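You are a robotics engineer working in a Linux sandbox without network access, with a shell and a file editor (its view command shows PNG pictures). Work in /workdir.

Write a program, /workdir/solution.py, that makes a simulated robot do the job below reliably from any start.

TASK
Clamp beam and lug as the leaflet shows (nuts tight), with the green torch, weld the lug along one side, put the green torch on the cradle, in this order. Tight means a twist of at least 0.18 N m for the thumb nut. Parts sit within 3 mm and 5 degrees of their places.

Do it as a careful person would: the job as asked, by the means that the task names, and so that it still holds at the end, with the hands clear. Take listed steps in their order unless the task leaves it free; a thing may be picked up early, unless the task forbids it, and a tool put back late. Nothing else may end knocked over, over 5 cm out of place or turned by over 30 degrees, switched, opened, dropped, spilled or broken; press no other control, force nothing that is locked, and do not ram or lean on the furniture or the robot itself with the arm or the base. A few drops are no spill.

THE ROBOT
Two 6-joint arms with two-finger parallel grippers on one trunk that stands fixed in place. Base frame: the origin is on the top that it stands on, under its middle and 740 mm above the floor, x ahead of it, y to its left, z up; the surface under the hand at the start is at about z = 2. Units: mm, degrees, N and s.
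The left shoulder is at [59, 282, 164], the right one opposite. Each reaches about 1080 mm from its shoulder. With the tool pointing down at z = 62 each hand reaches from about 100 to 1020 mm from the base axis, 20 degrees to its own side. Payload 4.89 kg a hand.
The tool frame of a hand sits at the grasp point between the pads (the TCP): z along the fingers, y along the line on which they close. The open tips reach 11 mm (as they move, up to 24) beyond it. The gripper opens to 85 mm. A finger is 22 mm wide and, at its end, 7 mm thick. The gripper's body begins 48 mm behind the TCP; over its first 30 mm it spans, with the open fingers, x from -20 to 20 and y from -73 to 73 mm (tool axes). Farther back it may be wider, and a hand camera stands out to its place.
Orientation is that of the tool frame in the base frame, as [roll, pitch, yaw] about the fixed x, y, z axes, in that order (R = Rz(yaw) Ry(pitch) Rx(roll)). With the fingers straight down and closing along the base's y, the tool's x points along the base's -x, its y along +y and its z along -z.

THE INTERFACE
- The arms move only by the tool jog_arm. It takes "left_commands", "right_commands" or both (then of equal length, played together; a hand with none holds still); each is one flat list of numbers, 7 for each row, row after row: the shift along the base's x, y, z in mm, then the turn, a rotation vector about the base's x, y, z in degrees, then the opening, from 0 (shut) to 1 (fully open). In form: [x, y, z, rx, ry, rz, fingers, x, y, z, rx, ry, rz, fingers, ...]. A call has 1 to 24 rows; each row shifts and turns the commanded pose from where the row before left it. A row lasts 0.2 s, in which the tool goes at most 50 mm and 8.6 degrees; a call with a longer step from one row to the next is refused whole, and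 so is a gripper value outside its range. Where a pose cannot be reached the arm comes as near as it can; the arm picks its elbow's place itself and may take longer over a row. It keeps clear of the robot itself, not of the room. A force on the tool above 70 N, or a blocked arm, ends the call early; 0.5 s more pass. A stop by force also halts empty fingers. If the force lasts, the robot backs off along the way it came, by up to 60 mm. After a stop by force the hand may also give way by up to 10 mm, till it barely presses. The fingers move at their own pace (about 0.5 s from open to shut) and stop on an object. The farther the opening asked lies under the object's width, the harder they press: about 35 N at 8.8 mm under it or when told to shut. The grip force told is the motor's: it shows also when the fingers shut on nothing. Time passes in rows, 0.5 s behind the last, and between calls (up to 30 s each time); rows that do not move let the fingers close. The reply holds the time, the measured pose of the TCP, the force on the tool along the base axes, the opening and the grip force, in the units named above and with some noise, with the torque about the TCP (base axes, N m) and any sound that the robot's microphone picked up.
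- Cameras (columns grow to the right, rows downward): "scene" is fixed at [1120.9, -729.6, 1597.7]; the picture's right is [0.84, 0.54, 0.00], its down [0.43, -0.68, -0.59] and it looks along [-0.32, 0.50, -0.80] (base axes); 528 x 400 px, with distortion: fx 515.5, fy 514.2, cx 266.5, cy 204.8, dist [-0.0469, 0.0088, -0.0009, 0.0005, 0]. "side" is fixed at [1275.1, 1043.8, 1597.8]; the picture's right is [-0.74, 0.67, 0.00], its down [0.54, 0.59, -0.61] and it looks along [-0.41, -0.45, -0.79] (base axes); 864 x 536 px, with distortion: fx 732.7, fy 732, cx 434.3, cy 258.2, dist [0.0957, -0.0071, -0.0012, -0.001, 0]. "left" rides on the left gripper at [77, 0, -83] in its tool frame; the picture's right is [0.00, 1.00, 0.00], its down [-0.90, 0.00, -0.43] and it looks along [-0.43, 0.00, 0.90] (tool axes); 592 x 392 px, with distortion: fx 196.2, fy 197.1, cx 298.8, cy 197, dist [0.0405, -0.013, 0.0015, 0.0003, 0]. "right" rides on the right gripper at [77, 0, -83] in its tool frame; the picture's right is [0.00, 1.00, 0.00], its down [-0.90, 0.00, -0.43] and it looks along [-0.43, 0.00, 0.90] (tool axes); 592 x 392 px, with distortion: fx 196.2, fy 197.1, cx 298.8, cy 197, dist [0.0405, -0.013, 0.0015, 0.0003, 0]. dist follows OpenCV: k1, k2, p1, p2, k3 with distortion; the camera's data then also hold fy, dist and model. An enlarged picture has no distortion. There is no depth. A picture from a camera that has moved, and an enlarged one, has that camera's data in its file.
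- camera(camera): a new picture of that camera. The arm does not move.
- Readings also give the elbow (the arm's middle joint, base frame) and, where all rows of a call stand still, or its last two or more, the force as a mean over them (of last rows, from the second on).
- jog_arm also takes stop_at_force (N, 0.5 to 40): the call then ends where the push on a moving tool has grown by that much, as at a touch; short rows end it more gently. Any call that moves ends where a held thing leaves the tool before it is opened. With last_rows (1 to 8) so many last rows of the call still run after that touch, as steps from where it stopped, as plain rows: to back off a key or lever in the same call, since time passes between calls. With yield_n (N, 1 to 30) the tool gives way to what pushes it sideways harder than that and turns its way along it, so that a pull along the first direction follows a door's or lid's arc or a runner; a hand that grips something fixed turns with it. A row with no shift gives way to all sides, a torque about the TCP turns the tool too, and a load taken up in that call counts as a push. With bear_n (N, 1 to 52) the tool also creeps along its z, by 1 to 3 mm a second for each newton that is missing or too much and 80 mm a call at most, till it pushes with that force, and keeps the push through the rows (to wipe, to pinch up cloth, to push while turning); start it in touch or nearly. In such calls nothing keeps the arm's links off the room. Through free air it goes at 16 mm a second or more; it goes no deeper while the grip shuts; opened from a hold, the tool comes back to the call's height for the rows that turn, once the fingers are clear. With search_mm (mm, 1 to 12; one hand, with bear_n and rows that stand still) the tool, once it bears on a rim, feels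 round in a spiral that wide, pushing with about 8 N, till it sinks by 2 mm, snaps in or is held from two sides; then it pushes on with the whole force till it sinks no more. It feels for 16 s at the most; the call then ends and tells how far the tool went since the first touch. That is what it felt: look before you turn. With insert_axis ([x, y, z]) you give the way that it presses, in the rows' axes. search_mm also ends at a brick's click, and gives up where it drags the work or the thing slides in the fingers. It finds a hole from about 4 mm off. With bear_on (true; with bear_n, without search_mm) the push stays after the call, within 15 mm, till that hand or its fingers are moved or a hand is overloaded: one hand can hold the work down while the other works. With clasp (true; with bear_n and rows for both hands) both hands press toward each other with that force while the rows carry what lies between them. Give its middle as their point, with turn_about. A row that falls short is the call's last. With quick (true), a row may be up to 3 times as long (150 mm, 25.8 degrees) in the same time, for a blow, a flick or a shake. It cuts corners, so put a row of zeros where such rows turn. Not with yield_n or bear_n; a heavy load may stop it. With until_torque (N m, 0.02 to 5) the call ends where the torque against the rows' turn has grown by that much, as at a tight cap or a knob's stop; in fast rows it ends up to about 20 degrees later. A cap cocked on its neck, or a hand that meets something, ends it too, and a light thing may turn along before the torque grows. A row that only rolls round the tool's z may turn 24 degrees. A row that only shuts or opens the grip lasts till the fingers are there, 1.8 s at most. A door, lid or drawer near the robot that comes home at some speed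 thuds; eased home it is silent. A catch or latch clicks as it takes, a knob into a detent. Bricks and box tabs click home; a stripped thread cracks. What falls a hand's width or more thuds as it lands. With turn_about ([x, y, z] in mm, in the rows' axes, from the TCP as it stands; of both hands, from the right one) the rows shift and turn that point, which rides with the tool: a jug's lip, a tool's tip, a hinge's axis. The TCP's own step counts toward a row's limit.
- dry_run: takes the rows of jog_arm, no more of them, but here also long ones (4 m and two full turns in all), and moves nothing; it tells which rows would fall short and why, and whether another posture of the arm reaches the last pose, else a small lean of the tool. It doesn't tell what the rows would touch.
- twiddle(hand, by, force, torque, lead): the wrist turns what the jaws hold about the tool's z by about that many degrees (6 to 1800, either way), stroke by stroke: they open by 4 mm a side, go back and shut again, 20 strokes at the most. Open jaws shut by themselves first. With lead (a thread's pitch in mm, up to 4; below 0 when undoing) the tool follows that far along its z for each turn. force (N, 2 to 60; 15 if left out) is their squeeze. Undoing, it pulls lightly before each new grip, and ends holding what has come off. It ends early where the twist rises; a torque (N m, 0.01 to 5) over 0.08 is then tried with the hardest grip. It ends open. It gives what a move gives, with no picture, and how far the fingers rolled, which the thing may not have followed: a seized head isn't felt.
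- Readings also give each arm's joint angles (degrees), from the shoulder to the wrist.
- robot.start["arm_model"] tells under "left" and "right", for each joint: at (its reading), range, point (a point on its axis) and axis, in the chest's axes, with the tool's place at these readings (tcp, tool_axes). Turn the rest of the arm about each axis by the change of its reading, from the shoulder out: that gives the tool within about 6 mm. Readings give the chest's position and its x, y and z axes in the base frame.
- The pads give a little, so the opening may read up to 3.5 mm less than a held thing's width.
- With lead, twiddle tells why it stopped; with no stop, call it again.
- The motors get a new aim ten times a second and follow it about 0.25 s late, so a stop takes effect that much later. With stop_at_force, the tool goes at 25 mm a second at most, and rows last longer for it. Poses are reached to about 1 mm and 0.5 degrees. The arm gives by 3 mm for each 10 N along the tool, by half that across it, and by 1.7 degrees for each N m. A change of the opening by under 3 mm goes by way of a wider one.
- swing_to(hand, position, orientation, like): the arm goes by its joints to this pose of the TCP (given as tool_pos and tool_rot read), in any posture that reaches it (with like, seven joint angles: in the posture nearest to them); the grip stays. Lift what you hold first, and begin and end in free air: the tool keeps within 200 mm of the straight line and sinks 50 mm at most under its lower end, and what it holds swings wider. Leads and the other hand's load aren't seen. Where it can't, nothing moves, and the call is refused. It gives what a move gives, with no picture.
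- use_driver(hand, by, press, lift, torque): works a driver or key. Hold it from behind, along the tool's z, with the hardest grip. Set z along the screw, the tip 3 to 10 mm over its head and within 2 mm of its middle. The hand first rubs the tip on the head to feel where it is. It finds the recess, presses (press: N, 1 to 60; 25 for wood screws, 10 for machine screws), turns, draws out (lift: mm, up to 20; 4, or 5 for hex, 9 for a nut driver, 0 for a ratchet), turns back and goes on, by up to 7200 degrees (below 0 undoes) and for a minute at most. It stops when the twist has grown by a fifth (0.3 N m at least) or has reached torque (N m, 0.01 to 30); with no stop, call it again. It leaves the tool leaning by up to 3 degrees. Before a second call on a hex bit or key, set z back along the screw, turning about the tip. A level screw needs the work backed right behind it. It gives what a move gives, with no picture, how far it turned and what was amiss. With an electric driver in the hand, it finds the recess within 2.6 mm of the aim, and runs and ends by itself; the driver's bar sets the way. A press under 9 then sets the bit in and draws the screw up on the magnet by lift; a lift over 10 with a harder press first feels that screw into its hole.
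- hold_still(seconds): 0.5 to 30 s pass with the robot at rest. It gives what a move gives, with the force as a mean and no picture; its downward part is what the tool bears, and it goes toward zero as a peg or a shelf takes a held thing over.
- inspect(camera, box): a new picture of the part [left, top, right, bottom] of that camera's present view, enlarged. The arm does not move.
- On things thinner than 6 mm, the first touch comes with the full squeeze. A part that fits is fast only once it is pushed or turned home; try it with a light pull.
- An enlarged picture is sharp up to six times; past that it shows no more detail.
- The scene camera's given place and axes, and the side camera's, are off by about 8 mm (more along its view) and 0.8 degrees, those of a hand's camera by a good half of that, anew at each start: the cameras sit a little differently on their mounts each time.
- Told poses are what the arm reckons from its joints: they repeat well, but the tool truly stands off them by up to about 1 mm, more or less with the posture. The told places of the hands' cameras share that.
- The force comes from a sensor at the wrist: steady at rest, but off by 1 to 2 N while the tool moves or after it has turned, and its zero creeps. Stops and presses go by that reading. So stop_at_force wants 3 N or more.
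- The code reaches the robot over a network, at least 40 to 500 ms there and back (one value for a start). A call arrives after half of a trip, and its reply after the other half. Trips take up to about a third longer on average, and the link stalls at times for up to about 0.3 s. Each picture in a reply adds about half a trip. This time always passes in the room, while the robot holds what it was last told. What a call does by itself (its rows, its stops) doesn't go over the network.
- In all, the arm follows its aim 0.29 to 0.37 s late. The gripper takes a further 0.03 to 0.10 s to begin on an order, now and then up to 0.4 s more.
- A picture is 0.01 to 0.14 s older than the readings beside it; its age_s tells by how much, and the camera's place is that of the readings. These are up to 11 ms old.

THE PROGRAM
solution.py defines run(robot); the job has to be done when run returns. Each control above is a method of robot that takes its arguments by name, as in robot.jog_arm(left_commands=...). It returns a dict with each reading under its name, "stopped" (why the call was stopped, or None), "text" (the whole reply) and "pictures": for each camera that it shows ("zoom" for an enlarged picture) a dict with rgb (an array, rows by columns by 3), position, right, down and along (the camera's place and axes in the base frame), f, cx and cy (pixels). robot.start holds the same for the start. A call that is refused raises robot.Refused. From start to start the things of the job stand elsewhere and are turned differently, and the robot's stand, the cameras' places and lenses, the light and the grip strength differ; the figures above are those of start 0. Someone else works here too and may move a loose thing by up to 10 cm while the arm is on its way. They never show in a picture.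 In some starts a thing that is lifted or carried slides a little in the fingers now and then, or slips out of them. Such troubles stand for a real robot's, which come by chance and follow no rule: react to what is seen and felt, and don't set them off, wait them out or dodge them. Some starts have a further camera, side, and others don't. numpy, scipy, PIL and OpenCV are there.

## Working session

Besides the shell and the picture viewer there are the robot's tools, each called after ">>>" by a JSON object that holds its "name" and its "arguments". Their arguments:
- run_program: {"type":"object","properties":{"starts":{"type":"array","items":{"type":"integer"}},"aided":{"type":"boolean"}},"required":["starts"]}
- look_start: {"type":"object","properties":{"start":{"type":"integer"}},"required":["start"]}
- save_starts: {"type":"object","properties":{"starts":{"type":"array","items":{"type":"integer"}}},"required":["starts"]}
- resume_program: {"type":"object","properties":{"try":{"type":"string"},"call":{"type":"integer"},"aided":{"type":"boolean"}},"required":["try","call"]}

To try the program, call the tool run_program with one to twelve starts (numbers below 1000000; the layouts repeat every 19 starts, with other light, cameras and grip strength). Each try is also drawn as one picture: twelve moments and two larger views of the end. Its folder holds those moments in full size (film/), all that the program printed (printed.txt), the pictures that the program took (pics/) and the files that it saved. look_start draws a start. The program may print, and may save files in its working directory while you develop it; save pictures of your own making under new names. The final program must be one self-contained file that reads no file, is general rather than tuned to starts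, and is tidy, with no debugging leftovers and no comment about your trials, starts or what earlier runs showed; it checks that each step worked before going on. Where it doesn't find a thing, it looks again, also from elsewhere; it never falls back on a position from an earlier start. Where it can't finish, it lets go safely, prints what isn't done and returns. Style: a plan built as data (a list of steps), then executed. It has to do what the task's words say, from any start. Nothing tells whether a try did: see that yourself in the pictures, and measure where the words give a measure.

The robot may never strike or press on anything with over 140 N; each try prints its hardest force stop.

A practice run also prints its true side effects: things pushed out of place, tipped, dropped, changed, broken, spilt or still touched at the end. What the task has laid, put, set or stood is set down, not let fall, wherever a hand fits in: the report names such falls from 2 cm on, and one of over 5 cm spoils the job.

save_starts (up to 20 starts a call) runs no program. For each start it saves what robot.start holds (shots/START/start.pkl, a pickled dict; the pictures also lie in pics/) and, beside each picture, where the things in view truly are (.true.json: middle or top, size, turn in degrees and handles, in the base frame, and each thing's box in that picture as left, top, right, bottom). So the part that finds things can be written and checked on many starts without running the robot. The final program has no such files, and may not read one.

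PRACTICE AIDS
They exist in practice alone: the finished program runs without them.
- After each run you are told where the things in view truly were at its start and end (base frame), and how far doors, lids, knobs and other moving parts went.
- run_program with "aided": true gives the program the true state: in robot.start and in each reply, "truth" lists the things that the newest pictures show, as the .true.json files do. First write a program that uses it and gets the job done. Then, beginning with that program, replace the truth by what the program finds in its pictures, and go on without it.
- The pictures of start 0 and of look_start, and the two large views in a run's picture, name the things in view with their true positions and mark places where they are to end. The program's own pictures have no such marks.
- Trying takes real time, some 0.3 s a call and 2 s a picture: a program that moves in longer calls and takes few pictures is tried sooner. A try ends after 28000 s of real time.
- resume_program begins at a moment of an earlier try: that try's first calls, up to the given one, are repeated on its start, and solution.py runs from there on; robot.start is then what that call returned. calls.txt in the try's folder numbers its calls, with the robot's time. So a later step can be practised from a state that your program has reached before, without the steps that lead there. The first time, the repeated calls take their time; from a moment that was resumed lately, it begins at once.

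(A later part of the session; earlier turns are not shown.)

```bash
cd /workdir && cat src/a_geometry.py src/b_models.py
```

```text
import itertools
from dataclasses import dataclass, replace

import cv2
import numpy as np
from scipy import fft, ndimage
from scipy.spatial import ConvexHull
from scipy.spatial.transform import Rotation

# ---------------------------------------------------------------- poses (mm, degrees)

X, Y, Z = np.eye(3)


class Trouble(Exception):
    """A step did not work out."""


def unit(v):
    v = np.asarray(v, float)
    return v / np.maximum(np.linalg.norm(v, axis=-1, keepdims=True), 1e-12)


def spin(rotvec):
    return Rotation.from_rotvec(np.asarray(rotvec, float), degrees=True).as_matrix()


def spin_of(matrix):
    return Rotation.from_matrix(matrix).as_rotvec(degrees=True)


def pose(position=(0, 0, 0), rotation=None):
    frame = np.eye(4)
    frame[:3, 3] = position
    if rotation is not None:
        frame[:3, :3] = rotation
    return frame


def inverse(frame):
    return pose(-frame[:3, :3].T @ frame[:3, 3], frame[:3, :3].T)


def apply(frame, points):
    return np.asarray(points, float) @ frame[:3, :3].T + frame[:3, 3]


def shifted(frame, shift):
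    return pose(frame[:3, 3] + shift, frame[:3, :3])


def turn_by(yaw):
    return pose(rotation=spin(yaw * Z))


def gap(a, b):
    """Distance and angle between two poses."""
    return np.linalg.norm(a[:3, 3] - b[:3, 3]), np.linalg.norm(spin_of(a[:3, :3] @ b[:3, :3].T))


def blend(a, b, share):
    turn = spin(share * spin_of(b[:3, :3] @ a[:3, :3].T))
    return pose(a[:3, 3] + share * (b[:3, 3] - a[:3, 3]), turn @ a[:3, :3])


def angle_between(a, b):
    return np.degrees(np.arccos(np.clip(unit(a) @ unit(b), -1, 1)))


def heading(frame):
    return np.degrees(np.arctan2(frame[1, 0], frame[0, 0]))


def wrap(angle):
    return (angle + 180) % 360 - 180


# ---------------------------------------------------------------- solids


def box(x0, x1, y0, y1, z0, z1):
    return np.array(list(itertools.product((x0, x1), (y0, y1), (z0, z1))), float)


def prism(x0, x1, section):
    return np.array([(x, y, z) for x in (x0, x1) for y, z in section], float)


def both_sides(piece):
    return [piece, piece * [1, -1, 1]]


def circle(centre, radius, axis=Z, count=24):
    a = unit(np.cross(axis, Y if abs(axis[1]) < 0.9 else X))
    turn = (np.arange(count)[:, None] + 0.5) * 2 * np.pi / count
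    return np.asarray(centre, float) + radius * (np.cos(turn) * a + np.sin(turn) * np.cross(axis, a))


def turned(origin, profile, axis=Z):
    """A round piece from (place along the axis, radius) pairs."""
    return np.vstack([circle(np.add(origin, at * axis), radius, axis) for at, radius in profile])


class Solid:
    """A union of convex pieces, with sample points along the edges that a camera can see.

    rims are further circles drawn on its faces, as (centre, radius, normal of the face).
    """

    def __init__(self, pieces, rims=(), spacing=2.5):
        self.pieces = pieces
        self.corners = np.vstack(pieces)
        self.middle = (self.corners.min(0) + self.corners.max(0)) / 2
        self.radius = np.linalg.norm(self.corners - self.middle, axis=1).max()
        self.lows = np.array([piece.min(0) for piece in pieces])
        self.highs = np.array([piece.max(0) for piece in pieces])
        hulls = [ConvexHull(piece) for piece in pieces]
        planes = [h.equations[np.unique(h.equations.round(4) + 0.0, axis=0, return_index=True)[1]] for h in hulls]
        self.first_plane = np.cumsum([0] + [len(p) for p in planes[:-1]])
        self.planes = np.vstack(planes)
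        samples = np.array([s for hull in hulls for s in self._edge_samples(hull, spacing)])
        samples = list(samples[self._is_crease(samples)])
        for centre, radius, normal in rims:
            for point in circle(centre, radius, normal, 16):
                samples.append([point, unit(np.cross(normal, point - centre)), normal, normal])
        self.points, self.tangents, self.face_a, self.face_b = np.array(samples, float).transpose(1, 0, 2)
        bend = np.sum(self.face_a * self.face_b, axis=1)
        self.rounded = (bend > 0.9) & (bend < 0.99999)

    @staticmethod
    def _edge_samples(hull, spacing):
        for face, neighbours in enumerate(hull.neighbors):
            for k, other in enumerate(neighbours):
                normals = hull.equations[[face, other], :3]
                if other < face or normals[0] @ normals[1] > 0.9999:
                    continue
                a, b = hull.points[np.delete(hull.simplices[face], k)]
                count = max(1, int(round(np.linalg.norm(b - a) / spacing)))
                for share in (np.arange(count) + 0.5) / count:
                    yield [a + share * (b - a), unit(b - a), *normals]

    def _is_crease(self, samples):
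        """False for edges that are buried in, or flush with, another piece."""
        points, tangents, normals = samples[:, 0], samples[:, 1], samples[:, 2]
        filled = 0
        for turn in (np.arange(16) + 0.25) * np.pi / 8:
            around = np.cos(turn) * normals + np.sin(turn) * np.cross(tangents, normals)
            filled = filled + (self.distance(points + 0.2 * around) < 0)
        rounded = np.sum(normals * samples[:, 3], axis=1) > 0.9
        return (filled < 15) & ((filled != 8) | rounded)

    def distance(self, points):
        """How far the points are from the solid at the least; below zero inside it."""
        heights = np.maximum.reduceat(points @ self.planes[:, :3].T + self.planes[:, 3], self.first_plane, axis=1)
        beyond = np.maximum(self.lows - points[:, None], points[:, None] - self.highs)
        from_boxes = np.linalg.norm(np.maximum(beyond, 0), axis=2) + np.minimum(beyond.max(2), 0)
        return np.maximum(heights, from_boxes).min(1)

    def met_at(self, eye, points, grown):
        """At what share of the way from the eye to each point the solid begins; 1 where it is not in the way."""
        height = self.planes[:, :3] @ eye + self.planes[:, 3] - grown
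        slope = (points - eye) @ self.planes[:, :3].T
        slope[np.abs(slope) < 1e-9] = 1e-9
        crossing = -height / slope
        enters = np.maximum.reduceat(np.where(slope < 0, crossing, 0), self.first_plane, axis=1)
        leaves = np.minimum.reduceat(np.where(slope > 0, crossing, 1), self.first_plane, axis=1)
        return np.where(np.maximum(enters, 0) < np.minimum(leaves, 1), enters, 1).min(1)

    def hides(self, eye, points, grown=-0.15):
        return self.met_at(eye, points, grown) < 1

    def spread(self, count):
        """So many samples of the sharp edges: their points, tangents and the normals on either side."""
        sharp = np.flatnonzero(~self.rounded)
        index = sharp[np.linspace(0, len(sharp) - 1, count).astype(int)]
        return self.points[index], self.tangents[index], self.face_a[index], self.face_b[index]


def resting(solid, down):
    """The pose in which a solid lies on the origin, on that face of its hull which looks most nearly this way."""
    faces = ConvexHull(solid.corners).equations
    face = faces[np.argmax(faces[:, :3] @ down)]
    turn = Rotation.align_vectors([-Z], [face[:3]])[0].as_matrix()
    return pose(np.append(-(turn @ solid.middle)[:2], -face[3]), turn)


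@dataclass(eq=False)
class Thing:
    name: str
    solid: Solid
    pose: np.ndarray

    @property
    def middle(self):
        return apply(self.pose, self.solid.middle)

    def at(self, frame):
        return Thing(self.name, self.solid, frame)


def room_around(balls, things, horizon=40, floor=0):
    """How far each ball is from the bench and from the things, up to the horizon."""
    flat = balls.reshape(-1, 4)
    room = np.minimum(flat[:, 2] - flat[:, 3] - floor, horizon)
    for thing in things:
        local = apply(inverse(thing.pose), flat[:, :3])
        beyond = np.maximum(thing.solid.lows.min(0) - local, local - thing.solid.highs.max(0)).max(1)
        near = np.flatnonzero(beyond - flat[:, 3] < room)
        if len(near):
            room[near] = np.minimum(room[near], thing.solid.distance(local[near]) - flat[near, 3])
    return room.reshape(balls.shape[:-1])


# ---------------------------------------------------------------- the things of the job, each in its own frame

PLATE_TOP = 42
SHOE_FLOOR, POST_TOP, STUD_TOP, STUD_X, PIN_LENGTH = 10, 90, 105, -20, 11
STRAP_THICKNESS, FORK_TOP = 8, 48
NUT_HEIGHT, THREAD_PITCH = 17, 1.25
LUG_HALF_LENGTH, LUG_HALF_THICKNESS = 32, 3
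NOZZLE_WAY = unit([1, 0, -1])
NOZZLE_END = 40 * X + 78 * NOZZLE_WAY
TORCH_IN_CRADLE = pose([64.5, 0, 85])
LUG_IN_HOLDER = pose([0, 0, 8])


def octagon(width, height, corner):
    return [(a * y, b * z) for a in (-1, 1) for b in (-1, 1)
            for y, z in ((width, height - corner), (width - corner, height))]


def sign(depth, width, height, lean):
    """A flat foot and a face that leans back from its front edge, in strips so that their boxes hug it."""
    levels = np.linspace(0, 1, int(height / 14))
    face = [np.array([(depth / 2 - lean * share - back, side * width / 2, height * share)
                      for share in (low, high) for back in (0, 1) for side in (-1, 1)])
            for low, high in zip(levels, levels[1:])]
    return Solid([box(-depth / 2, depth / 2 - 0.5, -width / 2, width / 2, 0, 0.8), *face], spacing=8)


PLATE_HOLES = [(x, y, PLATE_TOP) for x in range(-150, 151, 50) for y in (-75, -25, 25, 75)]
PLATE = Solid([box(-175, 175, -100, 100, 0, PLATE_TOP)],
              [(hole, 8, Z) for hole in PLATE_HOLES]
              + [((x, y, PLATE_TOP + 0.2), 13.1, Z) for x in (-100, 100) for y in (-25, 25)], spacing=6)
SHOE = Solid([box(-35.8, 24, -34, 34, 0, SHOE_FLOOR),
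              np.vstack([box(-35.8, -1, -15, 15, 9, POST_TOP - 2), box(-35.8, -3, -15, 15, 9, POST_TOP)]),
              *both_sides(prism(-0.6, 24, [(23.7, 9), (34, 9), (34, 30), (25.7, 30), (23.7, 28)])),
              *both_sides(turned(25 * Y, [(1, 7.8), (1.5 - PIN_LENGTH, 7.8), (-PIN_LENGTH, 6.3)])),
              turned(STUD_X * X, [(POST_TOP - 1, 4), (STUD_TOP - 1, 4), (STUD_TOP, 3)])], spacing=3)
BEAM = Solid([box(-100, 100, -23, 23, 0, 5), box(-100, 100, -23, 23, 75, 80), box(-100, 100, -1.9, 1.9, 1, 79)],
             spacing=4)
STRAP = Solid([box(-16, 73, -15.5, 15.5, 0, STRAP_THICKNESS), *both_sides(box(-14, 14, 15.5, 20.5, -10, 8)),
               box(61, 73, -11, 11, 7, 35), box(61, 85, -3.6, 3.6, 34, FORK_TOP),
               *both_sides(prism(61, 98, [(3.5, 34), (11, 34), (11, FORK_TOP), (5.5, FORK_TOP), (3.5, 46)]))],
              [(STRAP_THICKNESS * Z, 4.45, Z), (0 * Z, 4.45, -Z)])
NUT = Solid([turned(0 * Z, [(4, 14.2), (NUT_HEIGHT, 14.2)]), turned(0 * Z, [(0, 8), (5, 8)])],
            [(NUT_HEIGHT * Z, 4.8, Z), (0 * Z, 4.8, -Z)] * 2, spacing=3)
LUG = Solid([np.vstack([box(-32, 32, -3, 3, 0, 1)] + [(32 * np.cos(a), y, 50 + 32 * np.sin(a))
                                                      for a in np.linspace(0, np.pi, 17) for y in (-3, 3)])],
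            [((0, 3 * side, 53), 11.1, side * Y) for side in (-1, 1)])
HOLDER = Solid([box(-45, 45, -25, 25, 0, 8), *both_sides(box(-30, 30, 5.6, 16, 7, 26))])
BOARD = Solid([box(-110, 110, -90, 90, 0, 14), box(-87, -63, -50, 54, 1, 28), box(-22, 2, -50, 54, 1, 28)],
              [((x, y, 14), 8.5, Z) for x in (40, 90) for y in (-45, 35)], spacing=5)
TORCH = Solid([np.vstack([prism(-120, -6, octagon(15.1, 16.1, 6)), prism(-126, 0, octagon(9.5, 10.1, 3.8))]),
               turned(0 * X, [(-1, 4.6), (30, 4.6)], X), turned(0 * X, [(-125, 12.1), (-161, 7.8)], X),
               turned(40 * X, [(18.7, 10.5), (28.4, 10.5)], NOZZLE_WAY),
               turned(40 * X, [(28, 9.8), (59, 9.8), (77.6, 7)], NOZZLE_WAY),
               box(-52.4, -22.4, -21.5, -14, -8, 8)], spacing=3)
CRADLE = Solid([box(-72.5, 72.5, -40, 40, 0, 4)]
               + [piece for x in (-59.5, 49.5) for piece in (
                   box(x, x + 10, -24, 24, 1, 69),
                   *both_sides(prism(x, x + 10, [(16, 68), (24, 68), (24, 87), (20.2, 87), (16, 79)])))], spacing=3)
LEAFLET = sign(193, 420, 265, 146)
CARD = sign(117, 270, 169, 93)
WELDER = Solid([box(-158, 158, -95, 95, 16, 278)], spacing=8)
```

```bash
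cd /workdir && cat src/c_vision.py src/d_search.py
```

```text
# ---------------------------------------------------------------- fitting solids to pictures

FREE = (30, 30, 30, 30, 30, 30)
STANDING = (30, 30, 0.01, 0.01, 0.01, 30)


def edge_field(tone):
    """A picture's edges as complex numbers with twice the direction across them, rows being the real axis."""
    doubled = np.sum((cv2.Sobel(tone, -1, 0, 1) + 1j * cv2.Sobel(tone, -1, 1, 0)) ** 2, axis=2) / 64
    return doubled / (np.abs(doubled) + 25)


class View:
    """A picture without distortion. The pose's axes are the picture's right, down and along."""

    def __init__(self, camera, picture, robot_balls):
        self.camera = camera
        self.rgb = np.ascontiguousarray(picture["rgb"])
        self.size = np.array(self.rgb.shape[1::-1])
        self.focal = picture["f"]
        self.centre = np.array([picture["cx"], picture["cy"]])
        axes = np.array([picture["right"], picture["down"], picture["along"]]).T
        self.pose = self.told = pose(picture["position"], Rotation.from_matrix(axes).as_matrix())
        self.tone = cv2.GaussianBlur(np.sqrt(self.rgb.astype(np.float32) + 12) * 16, (0, 0), 0.8)
        self.grain = max(0.3, float(np.median(np.linalg.norm(self.tone[:, 2:] - self.tone[:, :-2], axis=2))) / 2)
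        self.robot_balls = robot_balls
        self.robot_depth = None

    def mounted(self, mount):
        """Corrects the told pose, and notes for every fourth pixel how far away the robot is in the way."""
        self.pose = self.told @ mount
        columns, rows = np.meshgrid(*[np.arange(1.5, size + 2, 4) for size in self.size])
        rays = self.rays(np.dstack([columns, rows]))
        self.robot_depth = np.full(rows.shape, np.inf)
        for ball in self.robot_balls:
            to = ball[:3] - self.pose[:3, 3]
            if np.linalg.norm(to) > ball[3] + 20:
                ahead = rays @ to
                hit = (ahead > 0) & (to @ to - ahead ** 2 < (ball[3] + 1.5) ** 2)
                self.robot_depth[hit] = np.minimum(self.robot_depth[hit], ahead[hit])
        return self

    def project(self, points):
        local = apply(inverse(self.pose), points)
        depth = np.maximum(local[..., 2], 1e-3)
        return self.centre + self.focal * local[..., :2] / depth[..., None], depth

    def contains(self, pixels, border=2):
        return np.all((pixels >= border) & (pixels <= self.size - 1 - border), axis=-1)

    def rays(self, pixels):
        flat = (pixels - self.centre) / self.focal
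        return unit(flat @ self.pose[:3, :2].T + self.pose[:3, 2])

    def shows(self, points, things=()):
        """Which of the points are in the picture, and behind neither the robot nor one of the things."""
        eye = self.pose[:3, 3]
        pixels, _ = self.project(points)
        seen = self.contains(pixels, 3)
        cells = (pixels[seen] / 4).astype(int)
        seen[seen] = self.robot_depth[cells[:, 1], cells[:, 0]] > np.linalg.norm(points[seen] - eye, axis=1)
        rays = unit(points - eye)
        for thing in things:
            to = thing.middle - eye
            near = seen & (to @ to - (rays @ to) ** 2 < thing.solid.radius ** 2)
            if near.any():
                back = inverse(thing.pose)
                seen[near] = ~thing.solid.hides(apply(back, eye), apply(back, points[near] - 2 * rays[near]), 0.7)
        return seen

    def visible_edges(self, thing, others=()):
        """Indices of the edge samples of a thing that show in the picture."""
        solid = thing.solid
        eye = apply(inverse(thing.pose), self.pose[:3, 3])
        sight = unit(eye - solid.points)
        a, b = np.sum(sight * solid.face_a, axis=1), np.sum(sight * solid.face_b, axis=1)
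        facing = np.where(solid.rounded, a * b <= 0, np.maximum(a, b) > 0.05)
        index = np.flatnonzero(facing)
        index = index[self.shows(apply(thing.pose, solid.points[index]), [t for t in others if t is not thing])]
        return index[~solid.hides(eye, solid.points[index])]

    def line_up(self, thing, reach):
        """Turns the view till a thing's edges lie best on those in the picture, up to reach mm away."""
        index = self.visible_edges(thing)
        points = apply(thing.pose, thing.solid.points[index])
        pixels = self.project(points)[0]
        tangents = unit(self.project(points + thing.solid.tangents[index] @ thing.pose[:3, :3].T)[0] - pixels)
        middle, depth = self.project(thing.middle)
        span = int(min(reach * self.focal / depth, 150))
        edges = np.pad(ndimage.gaussian_filter(edge_field(self.tone), 1.5), span)
        score = np.zeros((2 * span + 1, 2 * span + 1))
        for (column, row), tangent in zip(pixels.round().astype(int), tangents @ [1j, 1]):
            score -= (edges[row:row + 2 * span + 1, column:column + 2 * span + 1] / tangent ** 2).real
        if len(index) > 100:
            shift = np.array(np.unravel_index(score.argmax(), score.shape))[::-1] - span
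            turn = spin(np.degrees(np.cross(self.rays(middle + shift), self.rays(middle))))
            self.pose = pose(self.pose[:3, 3], turn @ self.pose[:3, :3])

    def match_edges(self, thing, index, reach):
        """Looks up to reach mm across each edge sample for the edge in the picture.

        Gives the samples' places, the directions in which they must move, by how many mm,
        how clear each edge is (0 to 1), and the size of a pixel there.
        """
        points = apply(thing.pose, thing.solid.points[index])
        tangents = thing.solid.tangents[index] @ thing.pose[:3, :3].T
        pixels, depth = self.project(points)
        ways = np.cross(points - self.pose[:3, 3], tangents)
        ways /= np.maximum(np.linalg.norm(ways @ self.pose[:3, :2], axis=1, keepdims=True), 1e-9)
        across = ways @ self.pose[:3, :2]
        along = across[:, ::-1] * [1, -1]
        pixel_size = depth / self.focal
        span = np.clip(reach / pixel_size, 2, 40)
        steps = np.arange(-int(span.max()) - 2, int(span.max()) + 3)
        lines = (pixels[:, None] + steps[:, None] * across[:, None]).astype(np.float32)
        strips = [cv2.remap(self.tone, lines + np.float32(side * along[:, None]), None, cv2.INTER_LINEAR,
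                            borderMode=cv2.BORDER_REPLICATE) for side in (-1.5, 0, 1.5)]
        profile = sum(strips) / 3
        step = np.linalg.norm(profile[:, 2:] - profile[:, :-2], axis=2) / 2
        skew = np.linalg.norm(strips[2] - strips[0], axis=2)[:, 2:-2] / 3
        left, here, right = step[:, :-2], step[:, 1:-1], step[:, 2:]
        strength = np.maximum(here - 1.5 * skew - 0.8 * self.grain, 0) * ((here >= left) & (here > right))
        clarity = strength / (strength + 2.0)
        offsets = steps[2:-2] / span[:, None]
        best = np.argmax(clarity * np.maximum(1 - 0.6 * offsets ** 2, 0), axis=1)
        pick = np.arange(len(best)), best
        peak = (left[pick] - right[pick]) / np.minimum(2 * (left[pick] + right[pick] - 2 * here[pick]), -1e-6)
        misses = (steps[2:-2][best] + np.clip(peak, -0.5, 0.5)) * pixel_size
        return points, ways, misses, clarity[pick], pixel_size


def nudged(frame, twist):
    return frame @ pose(twist[:3], spin(twist[3:]))


def twist_between(a, b):
    step = inverse(a) @ b
    return np.append(step[:3, 3], spin_of(step[:3, :3]))


def leverage(frame, points, ways):
    """How far points move along ways for each mm and degree that the frame moves in its own axes."""
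    local = ways @ frame[:3, :3]
    return np.hstack([local, np.radians(np.cross(apply(inverse(frame), points), local))])


def fit(views, loose, fixed=(), others=(), reaches=(6, 4, 2.5, 1.5, 1, 1), view_play=None, mount_plays=None):
    """Moves things, and cameras if they have play, till the things' edges lie on those in the pictures.

    loose maps each thing that may move to its play: three lengths and three angles in its own axes.
    fixed things serve as landmarks, others only hide. mount_plays gives each camera a play that its views
    share; they are then first lined up on the first thing. Gives the correction of each such mount.
    """
    mounts = {camera: Thing(camera, None, np.eye(4)) for camera in mount_plays or ()}
    movers = {**loose, **{mount: mount_plays[camera] for camera, mount in mounts.items()}}
    if view_play is not None:
        movers.update({view: view_play for view in views})
    column = {mover: slice(6 * k, 6 * k + 6) for k, mover in enumerate(movers)}
    expected = {mover: mover.pose for mover in movers}
    stiffness = 1 / np.concatenate([np.asarray(play, float) for play in movers.values()]) ** 2
    shown = [*loose, *fixed]
    blockers = list(dict.fromkeys([*shown, *others]))
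    remounted = [view for view in views if view.camera in mounts]
    for view in remounted:
        view.line_up(shown[0], 5 * mount_plays[view.camera][2])
    for reach in reaches:
        rows, misses, weights, scales = [], [], [], []
        for view, thing in itertools.product(views, shown):
            index = view.visible_edges(thing, blockers)
            if len(index) < 4:
                continue
            points, ways, miss, clarity, pixel_size = view.match_edges(thing, index, reach)
            row = np.zeros((len(index), len(stiffness)))
            for mover, sign in ((thing, 1), (view, -1), (mounts.get(view.camera), -1)):
                if mover in column:
                    row[:, column[mover]] = sign * leverage((thing if sign > 0 else view).pose, points, ways)
            rows.append(row)
            misses.append(miss)
            weights.append(clarity ** 2 / (0.3 ** 2 + pixel_size ** 2))
            scales.append(np.maximum(0.3 * reach, 0.7 * pixel_size))
        if not rows:
            break
        rows, misses, weights, scales = map(np.concatenate, (rows, misses, weights, scales))
        strain = np.concatenate([twist_between(expected[mover], mover.pose) for mover in movers])
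        step = np.zeros(len(stiffness))
        for slack in (3, 2, 1.4, 1, 1):
            trust = weights / (1 + ((misses - rows @ step) / (slack * scales)) ** 2) ** 2
            step = np.linalg.solve((rows.T * trust) @ rows + np.diag(stiffness),
                                   rows.T @ (trust * misses) - stiffness * strain)
        for mover in movers:
            mover.pose = nudged(mover.pose, step[column[mover]])
        for view in remounted:
            shared = step[column[mounts[view.camera]]]
            view.pose, expected[view] = nudged(view.pose, shared), nudged(expected[view], shared)
    return {camera: mount.pose for camera, mount in mounts.items()}


def support(views, thing, others=(), tolerance=0.8):
    """The share of a thing's visible edges that the pictures bear out, and how many samples show."""
    borne, count = 0.0, 0
    for view in views:
        index = view.visible_edges(thing, others)
        if len(index):
            _, _, miss, clarity, pixel_size = view.match_edges(thing, index, tolerance)
            borne += np.sum(np.minimum(2 * clarity, 1) * (np.abs(miss) < np.maximum(tolerance, 1.1 * pixel_size)))
            count += len(index)
    return borne / (count + 10), count


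# ---------------------------------------------------------------- finding things whose place is not known

BENCH = np.array([[60.0, -520.0], [860.0, 900.0]])
COLOURS = {"blue": (196, 232, 0.38), "yellow": (40, 62, 0.55), "brass": (30, 62, 0.45), "green": (110, 165, 0.3),
           "red": (345, 20, 0.5)}


def colour_mask(view, colour):
    low, high, saturation = COLOURS[colour]
    smooth = cv2.GaussianBlur(view.rgb, (0, 0), 0.7).astype(np.float32)
    hue, depth, value = cv2.split(cv2.cvtColor(smooth, cv2.COLOR_RGB2HSV))
    return ((hue - low) % 360 < (high - low) % 360) & (depth > saturation) & (depth * value > 16)


def sample(view, image, points):
    pixels = np.clip(view.project(points)[0].round(), 0, view.size - 1).astype(int)
    return image[pixels[..., 1], pixels[..., 0]]


def colour_share(views, points, colour, others=()):
    """The share of the points, as far as they show, that have the colour."""
    hits = np.concatenate([sample(v, colour_mask(v, colour), points[v.shows(points, others)]) for v in views])
    return hits.sum() / max(len(hits), 1)


def grid(low, high, cell):
    axes = [np.arange(a, b + cell / 2, cell) for a, b in zip(low, high)]
    return np.stack(np.meshgrid(*axes, indexing="ij"), axis=-1)


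def level_edges(views, height, cell, colour):
    """The edges, or the borders of a colour, that the pictures show on a level plane."""
    places = grid([*BENCH[0], height], [*BENCH[1], height], cell)[:, :, 0]
    total, count = 0, 0
    for view in views:
        seen = view.shows(places.reshape(-1, 3)).reshape(places.shape[:2])
        tone = np.dstack([30 * colour_mask(view, colour)] * 3).astype(np.float32) if colour else view.tone
        plan = cv2.remap(tone, view.project(places)[0].astype(np.float32), None, cv2.INTER_LINEAR)
        total = total + ndimage.binary_erosion(seen) * edge_field(plan)
        count = count + seen
    return ndimage.gaussian_filter(total / (count + 0.25 * len(views)), 0.7)


def standing_guesses(views, solid, levels, period, colour=None, rest=np.eye(4), count=6):
    """The likeliest poses of a solid at rest on the bench, judged by its level edges at these heights."""
    cell = 2.5 if solid.radius < 140 else 4
    points, ways = apply(rest, solid.points), solid.tangents @ rest[:3, :3].T
    layers = []
    for height in levels:
        edges = level_edges(views, height, cell, colour)
        shape = [fft.next_fast_len(n + 40) for n in edges.shape]
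        level = (np.abs(points[:, 2] - height) < 0.5) & (np.abs(ways[:, 2]) < 0.01)
        layers.append((fft.fft2(np.complex64(edges), shape), points[level, :2] @ [1, 1j], ways[level, :2] @ [1, 1j]))
    best, best_turn = np.full(edges.shape, -np.inf), np.zeros(edges.shape)
    for turn in np.arange(0, np.radians(period), 1.6 * cell / solid.radius):
        product = 0
        for spectrum, places, tangents in layers:
            template = np.zeros(shape, np.complex64)
            cells = np.round(places * np.exp(1j * turn) / cell)
            np.add.at(template, (cells.real.astype(int), cells.imag.astype(int)), -(tangents * np.exp(1j * turn)) ** 2)
            product = product + spectrum * np.conj(fft.fft2(template))
        score = fft.ifft2(product).real[:best.shape[0], :best.shape[1]]
        best_turn[score > best] = turn
        best = np.maximum(best, score)
    peaks = np.argwhere(best == ndimage.maximum_filter(best, 9))
    peaks = peaks[np.argsort(-best[tuple(peaks.T)])[:count]]
    return [pose([*(BENCH[0] + cell * peak), 0], spin(np.degrees(best_turn[tuple(peak)]) * Z)) @ rest for peak in peaks]


def colour_blobs(views, colour, others, cell=6):
    """Lumps of space over the bench that have the colour in most pictures, as lists of points, largest first."""
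    places = grid([*BENCH[0], 3], [*BENCH[1], 165], cell)
    masks = [colour_mask(view, colour) for view in views]
    votes = sum(sample(view, np.pad(mask[1:-1, 1:-1], 1), places).astype(int) for view, mask in zip(views, masks))
    solid = votes >= 2
    points = places[solid]
    seen = np.array([view.shows(points, others) for view in views])
    hits = np.sum(seen & [sample(view, mask, points) for view, mask in zip(views, masks)], axis=0)
    solid[solid] = (hits >= max(2, 0.3 * len(views))) & (hits >= 0.74 * seen.sum(0))
    labels, count = ndimage.label(ndimage.binary_dilation(solid))
    blobs = [places[solid & (labels == k + 1)] for k in range(count)]
    return sorted(blobs, key=len, reverse=True)


def stray_table(views, colour, places, others):
    """How far each place of a grid lies outside the colour's outlines or inside other things, with its slope."""
    points = places.reshape(-1, 3)
    squares, looks = 0, 0
    for view in views:
        distance = cv2.distanceTransform(np.uint8(~colour_mask(view, colour)), cv2.DIST_L2, 3)
        away = sample(view, np.minimum(distance, 999), points) * view.project(points)[1] / view.focal
        seen = view.shows(points)
        close = seen & (away > 0) & (away < 25)
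        seen[close] = view.shows(points[close], others)
        squares, looks = squares + seen * np.minimum(away, 50) ** 2, looks + seen
    stray = np.sqrt(squares / np.maximum(looks, 1)) - room_around(np.pad(points, ((0, 0), (0, 1))), others, 0)
    stray = ndimage.gaussian_filter(stray.reshape(places.shape[:3]), 0.6)
    return np.stack([stray, *np.gradient(stray, points[1, 2] - points[0, 2])], axis=-1)


def tumbled_guesses(views, solid, colour, blob, others, count=100, cell=3):
    """The likeliest poses, however turned, of a painted solid within a blob of its colour."""
    rng = np.random.default_rng(len(blob))
    low = blob.min(0) - 25
    table = stray_table(views, colour, grid(low, blob.max(0) + 25, cell), others)
    probes = np.vstack([piece for piece in solid.pieces if len(piece) <= 16]) - solid.middle
    on_a_face = spin(rng.uniform(0, 360, (1200, 1)) * Z) @ np.tile(Rotation.create_group("O").as_matrix(), (50, 1, 1))
    turns = np.vstack([on_a_face, Rotation.from_quat(rng.normal(size=(1500, 4))).as_matrix()])
    middles = blob[rng.integers(len(blob), size=len(turns))]
    for slack in np.geomspace(20, 3, 22):
        arms = probes @ turns.transpose(0, 2, 1)
        cells = np.clip(((middles[:, None] + arms - low) / cell).round().astype(int), 0, np.array(table.shape[:3]) - 1)
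        found = table[cells[..., 0], cells[..., 1], cells[..., 2]]
        misses, slopes = found[..., :1], found[..., 1:]
        rows = np.concatenate([slopes, np.radians(np.cross(arms, slopes))], axis=2)
        trusted = (rows / (1 + (misses / slack) ** 2)).transpose(0, 2, 1)
        steps = -np.linalg.solve(trusted @ rows + 0.15 * np.eye(6), trusted @ misses)[..., 0]
        middles, turns = middles + steps[:, :3], spin(steps[:, 3:]) @ turns
    costs = np.minimum(misses[..., 0], 6).mean(1) - 0.5 * (np.abs(turns[:, 2]).max(1) > 0.97)

    guesses = []
    left = np.argsort(costs)
    while len(left) and len(guesses) < 3 * count:
        k = left[0]
        frame = pose(middles[k] - turns[k] @ solid.middle, turns[k])
        filled = np.mean(solid.distance(apply(inverse(frame), blob)) < 4)
        guesses.append((costs[k] - 6 * filled, frame))
        alike = (np.linalg.norm(middles[left] - middles[k], axis=1) < 8) & (np.sum(turns[left] * turns[k], (1, 2)) > 2.95)
        left = left[~alike]
    return [frame for _, frame in sorted(guesses, key=lambda guess: guess[0])[:count]]


def best_fit(views, thing, guesses, play, others, enough=1.0):
    """Fits the thing from one guess after another. Gives the best support and the pose that has it."""
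    best = 0, thing.pose
    for guess in guesses:
        candidate = thing.at(guess)
        level_nut = play is FREE and thing.solid is NUT and abs(guess[2, 2]) > 0.9999
        loose = {candidate: STANDING if level_nut else play}
        fit(views, loose, others=others, reaches=(8, 6, 4, 2.5))
        if support(views, candidate, others, 2)[0] > 0.3:
            fit(views, loose, others=others, reaches=(4, 2.5, 1.5, 1.5))
        score = support(views, candidate, others, 1.2)[0]
        known = any(np.linalg.norm(other.middle - candidate.middle) < 12 for other in others if other.solid is thing.solid)
        if score > best[0] and not known:
            best = score, candidate.pose
        if best[0] >= enough:
            break
    return best


def height_map(things, cell):
    """How high the things stand over each place of the bench."""
    places = grid([*BENCH[0], 0], [*BENCH[1], 0], cell)[:, :, 0]
    heights = np.zeros(places.shape[:2])
    for thing in things:
        near = np.linalg.norm(places[..., :2] - thing.middle[:2], axis=2) < thing.solid.radius
        back = inverse(thing.pose)
        shares = thing.solid.met_at(apply(back, 1e6 * Z), apply(back, places[near]), 0)
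        heights[near] = np.maximum(heights[near], 1e6 * (1 - shares))
    return heights


def come_to_rest(solid, spots, turns, heights, cell):
    """Rolls a solid downhill over each spot till it lies on what is there. Gives its middles and turns."""
    outline = np.vstack([piece for piece in solid.pieces if len(piece) <= 16] + [solid.spread(40)[0]]) - solid.middle
    for step in np.geomspace(14, 0.6, 22):
        arms = outline @ turns.transpose(0, 2, 1)
        cells = np.clip((spots[:, None] + arms[..., :2] - BENCH[0]) / cell + 0.5, 0, np.array(heights.shape) - 1)
        needed = heights[cells[..., 0].astype(int), cells[..., 1].astype(int)] - arms[..., 2]
        turns = spin(step * unit(np.cross(arms[np.arange(len(arms)), needed.argmax(1)], Z))) @ turns
    return np.column_stack([spots, needed.max(1)]), turns


def strange_edges(view, known):
    """A picture's edges, a little blurred, without those of the known things and of the robot."""
    keep = np.uint8(np.isinf(view.robot_depth)).repeat(4, 0).repeat(4, 1)[:view.size[1], :view.size[0]].copy()
    for thing in known:
        for pixel in view.project(apply(thing.pose, thing.solid.points[view.visible_edges(thing, known)]))[0]:
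            cv2.circle(keep, tuple(pixel.round().astype(int)), 2, 0, -1)
    return ndimage.gaussian_filter(keep * edge_field(view.tone), 1.3)


def edge_scores(edges, solid, middles, turns):
    """How well the solid's edges lie on those of the views, for each of many poses."""
    points, tangents, face_a, face_b = solid.spread(60)
    arms, ways = (points - solid.middle) @ turns.transpose(0, 2, 1), tangents @ turns.transpose(0, 2, 1)
    total = 0
    for view, field in edges.items():
        sight = unit(((view.pose[:3, 3] - middles)[:, None] @ turns)[:, 0])
        facing = np.maximum(sight @ face_a.T, sight @ face_b.T) > 0.1
        pixels = view.project(middles[:, None] + arms)[0]
        along = (view.project(middles[:, None] + arms + ways)[0] - pixels) @ [1j, 1]
        cells = np.clip(pixels.round(), 0, view.size - 1).astype(int)
        match = -(field[cells[..., 1], cells[..., 0]] * np.conj(along) / (along + 1e-9)).real
        total = total + np.sum(facing * view.contains(pixels) * (match - 0.05), axis=1)
    return total


def fallen_guesses(views, solid, trail, others, count=20, cell=3):
    """The likeliest poses of a solid that fell somewhere near a trail of points, judged by its edges."""
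    rng = np.random.default_rng(len(views))
    heights = height_map(others, cell)
    views = sorted(views, key=lambda view: -np.sum(view.shows(trail * [1, 1, 0.3]) * view.focal / view.project(trail)[1]))
    edges = {view: strange_edges(view, others) for view in views[:7]}
    found = []
    for _ in range(12):
        spots = trail[rng.integers(len(trail), size=6000), :2] + rng.normal(size=(6000, 2)) * rng.choice([35, 60, 110])
        middles, turns = come_to_rest(solid, spots, Rotation.from_quat(rng.normal(size=(6000, 4))).as_matrix(), heights, cell)
        for play in (4, 3, 2, 1.5, 1):
            best = np.tile(np.argsort(-edge_scores(edges, solid, middles, turns))[:int(15 * play)], 20)
            middles = middles[best] + play * rng.normal(size=(len(best), 3)) * [1, 1, 0.4]
            turns = spin(play * np.degrees(rng.normal(size=(len(best), 3))) / 2 / solid.radius) @ turns[best]
        scores = edge_scores(edges, solid, middles, turns)
        k = scores.argmax()
        found.append((scores[k], pose(middles[k] - turns[k] @ solid.middle, turns[k])))
    return [frame for _, frame in sorted(found, key=lambda guess: -guess[0])[:count]]
```

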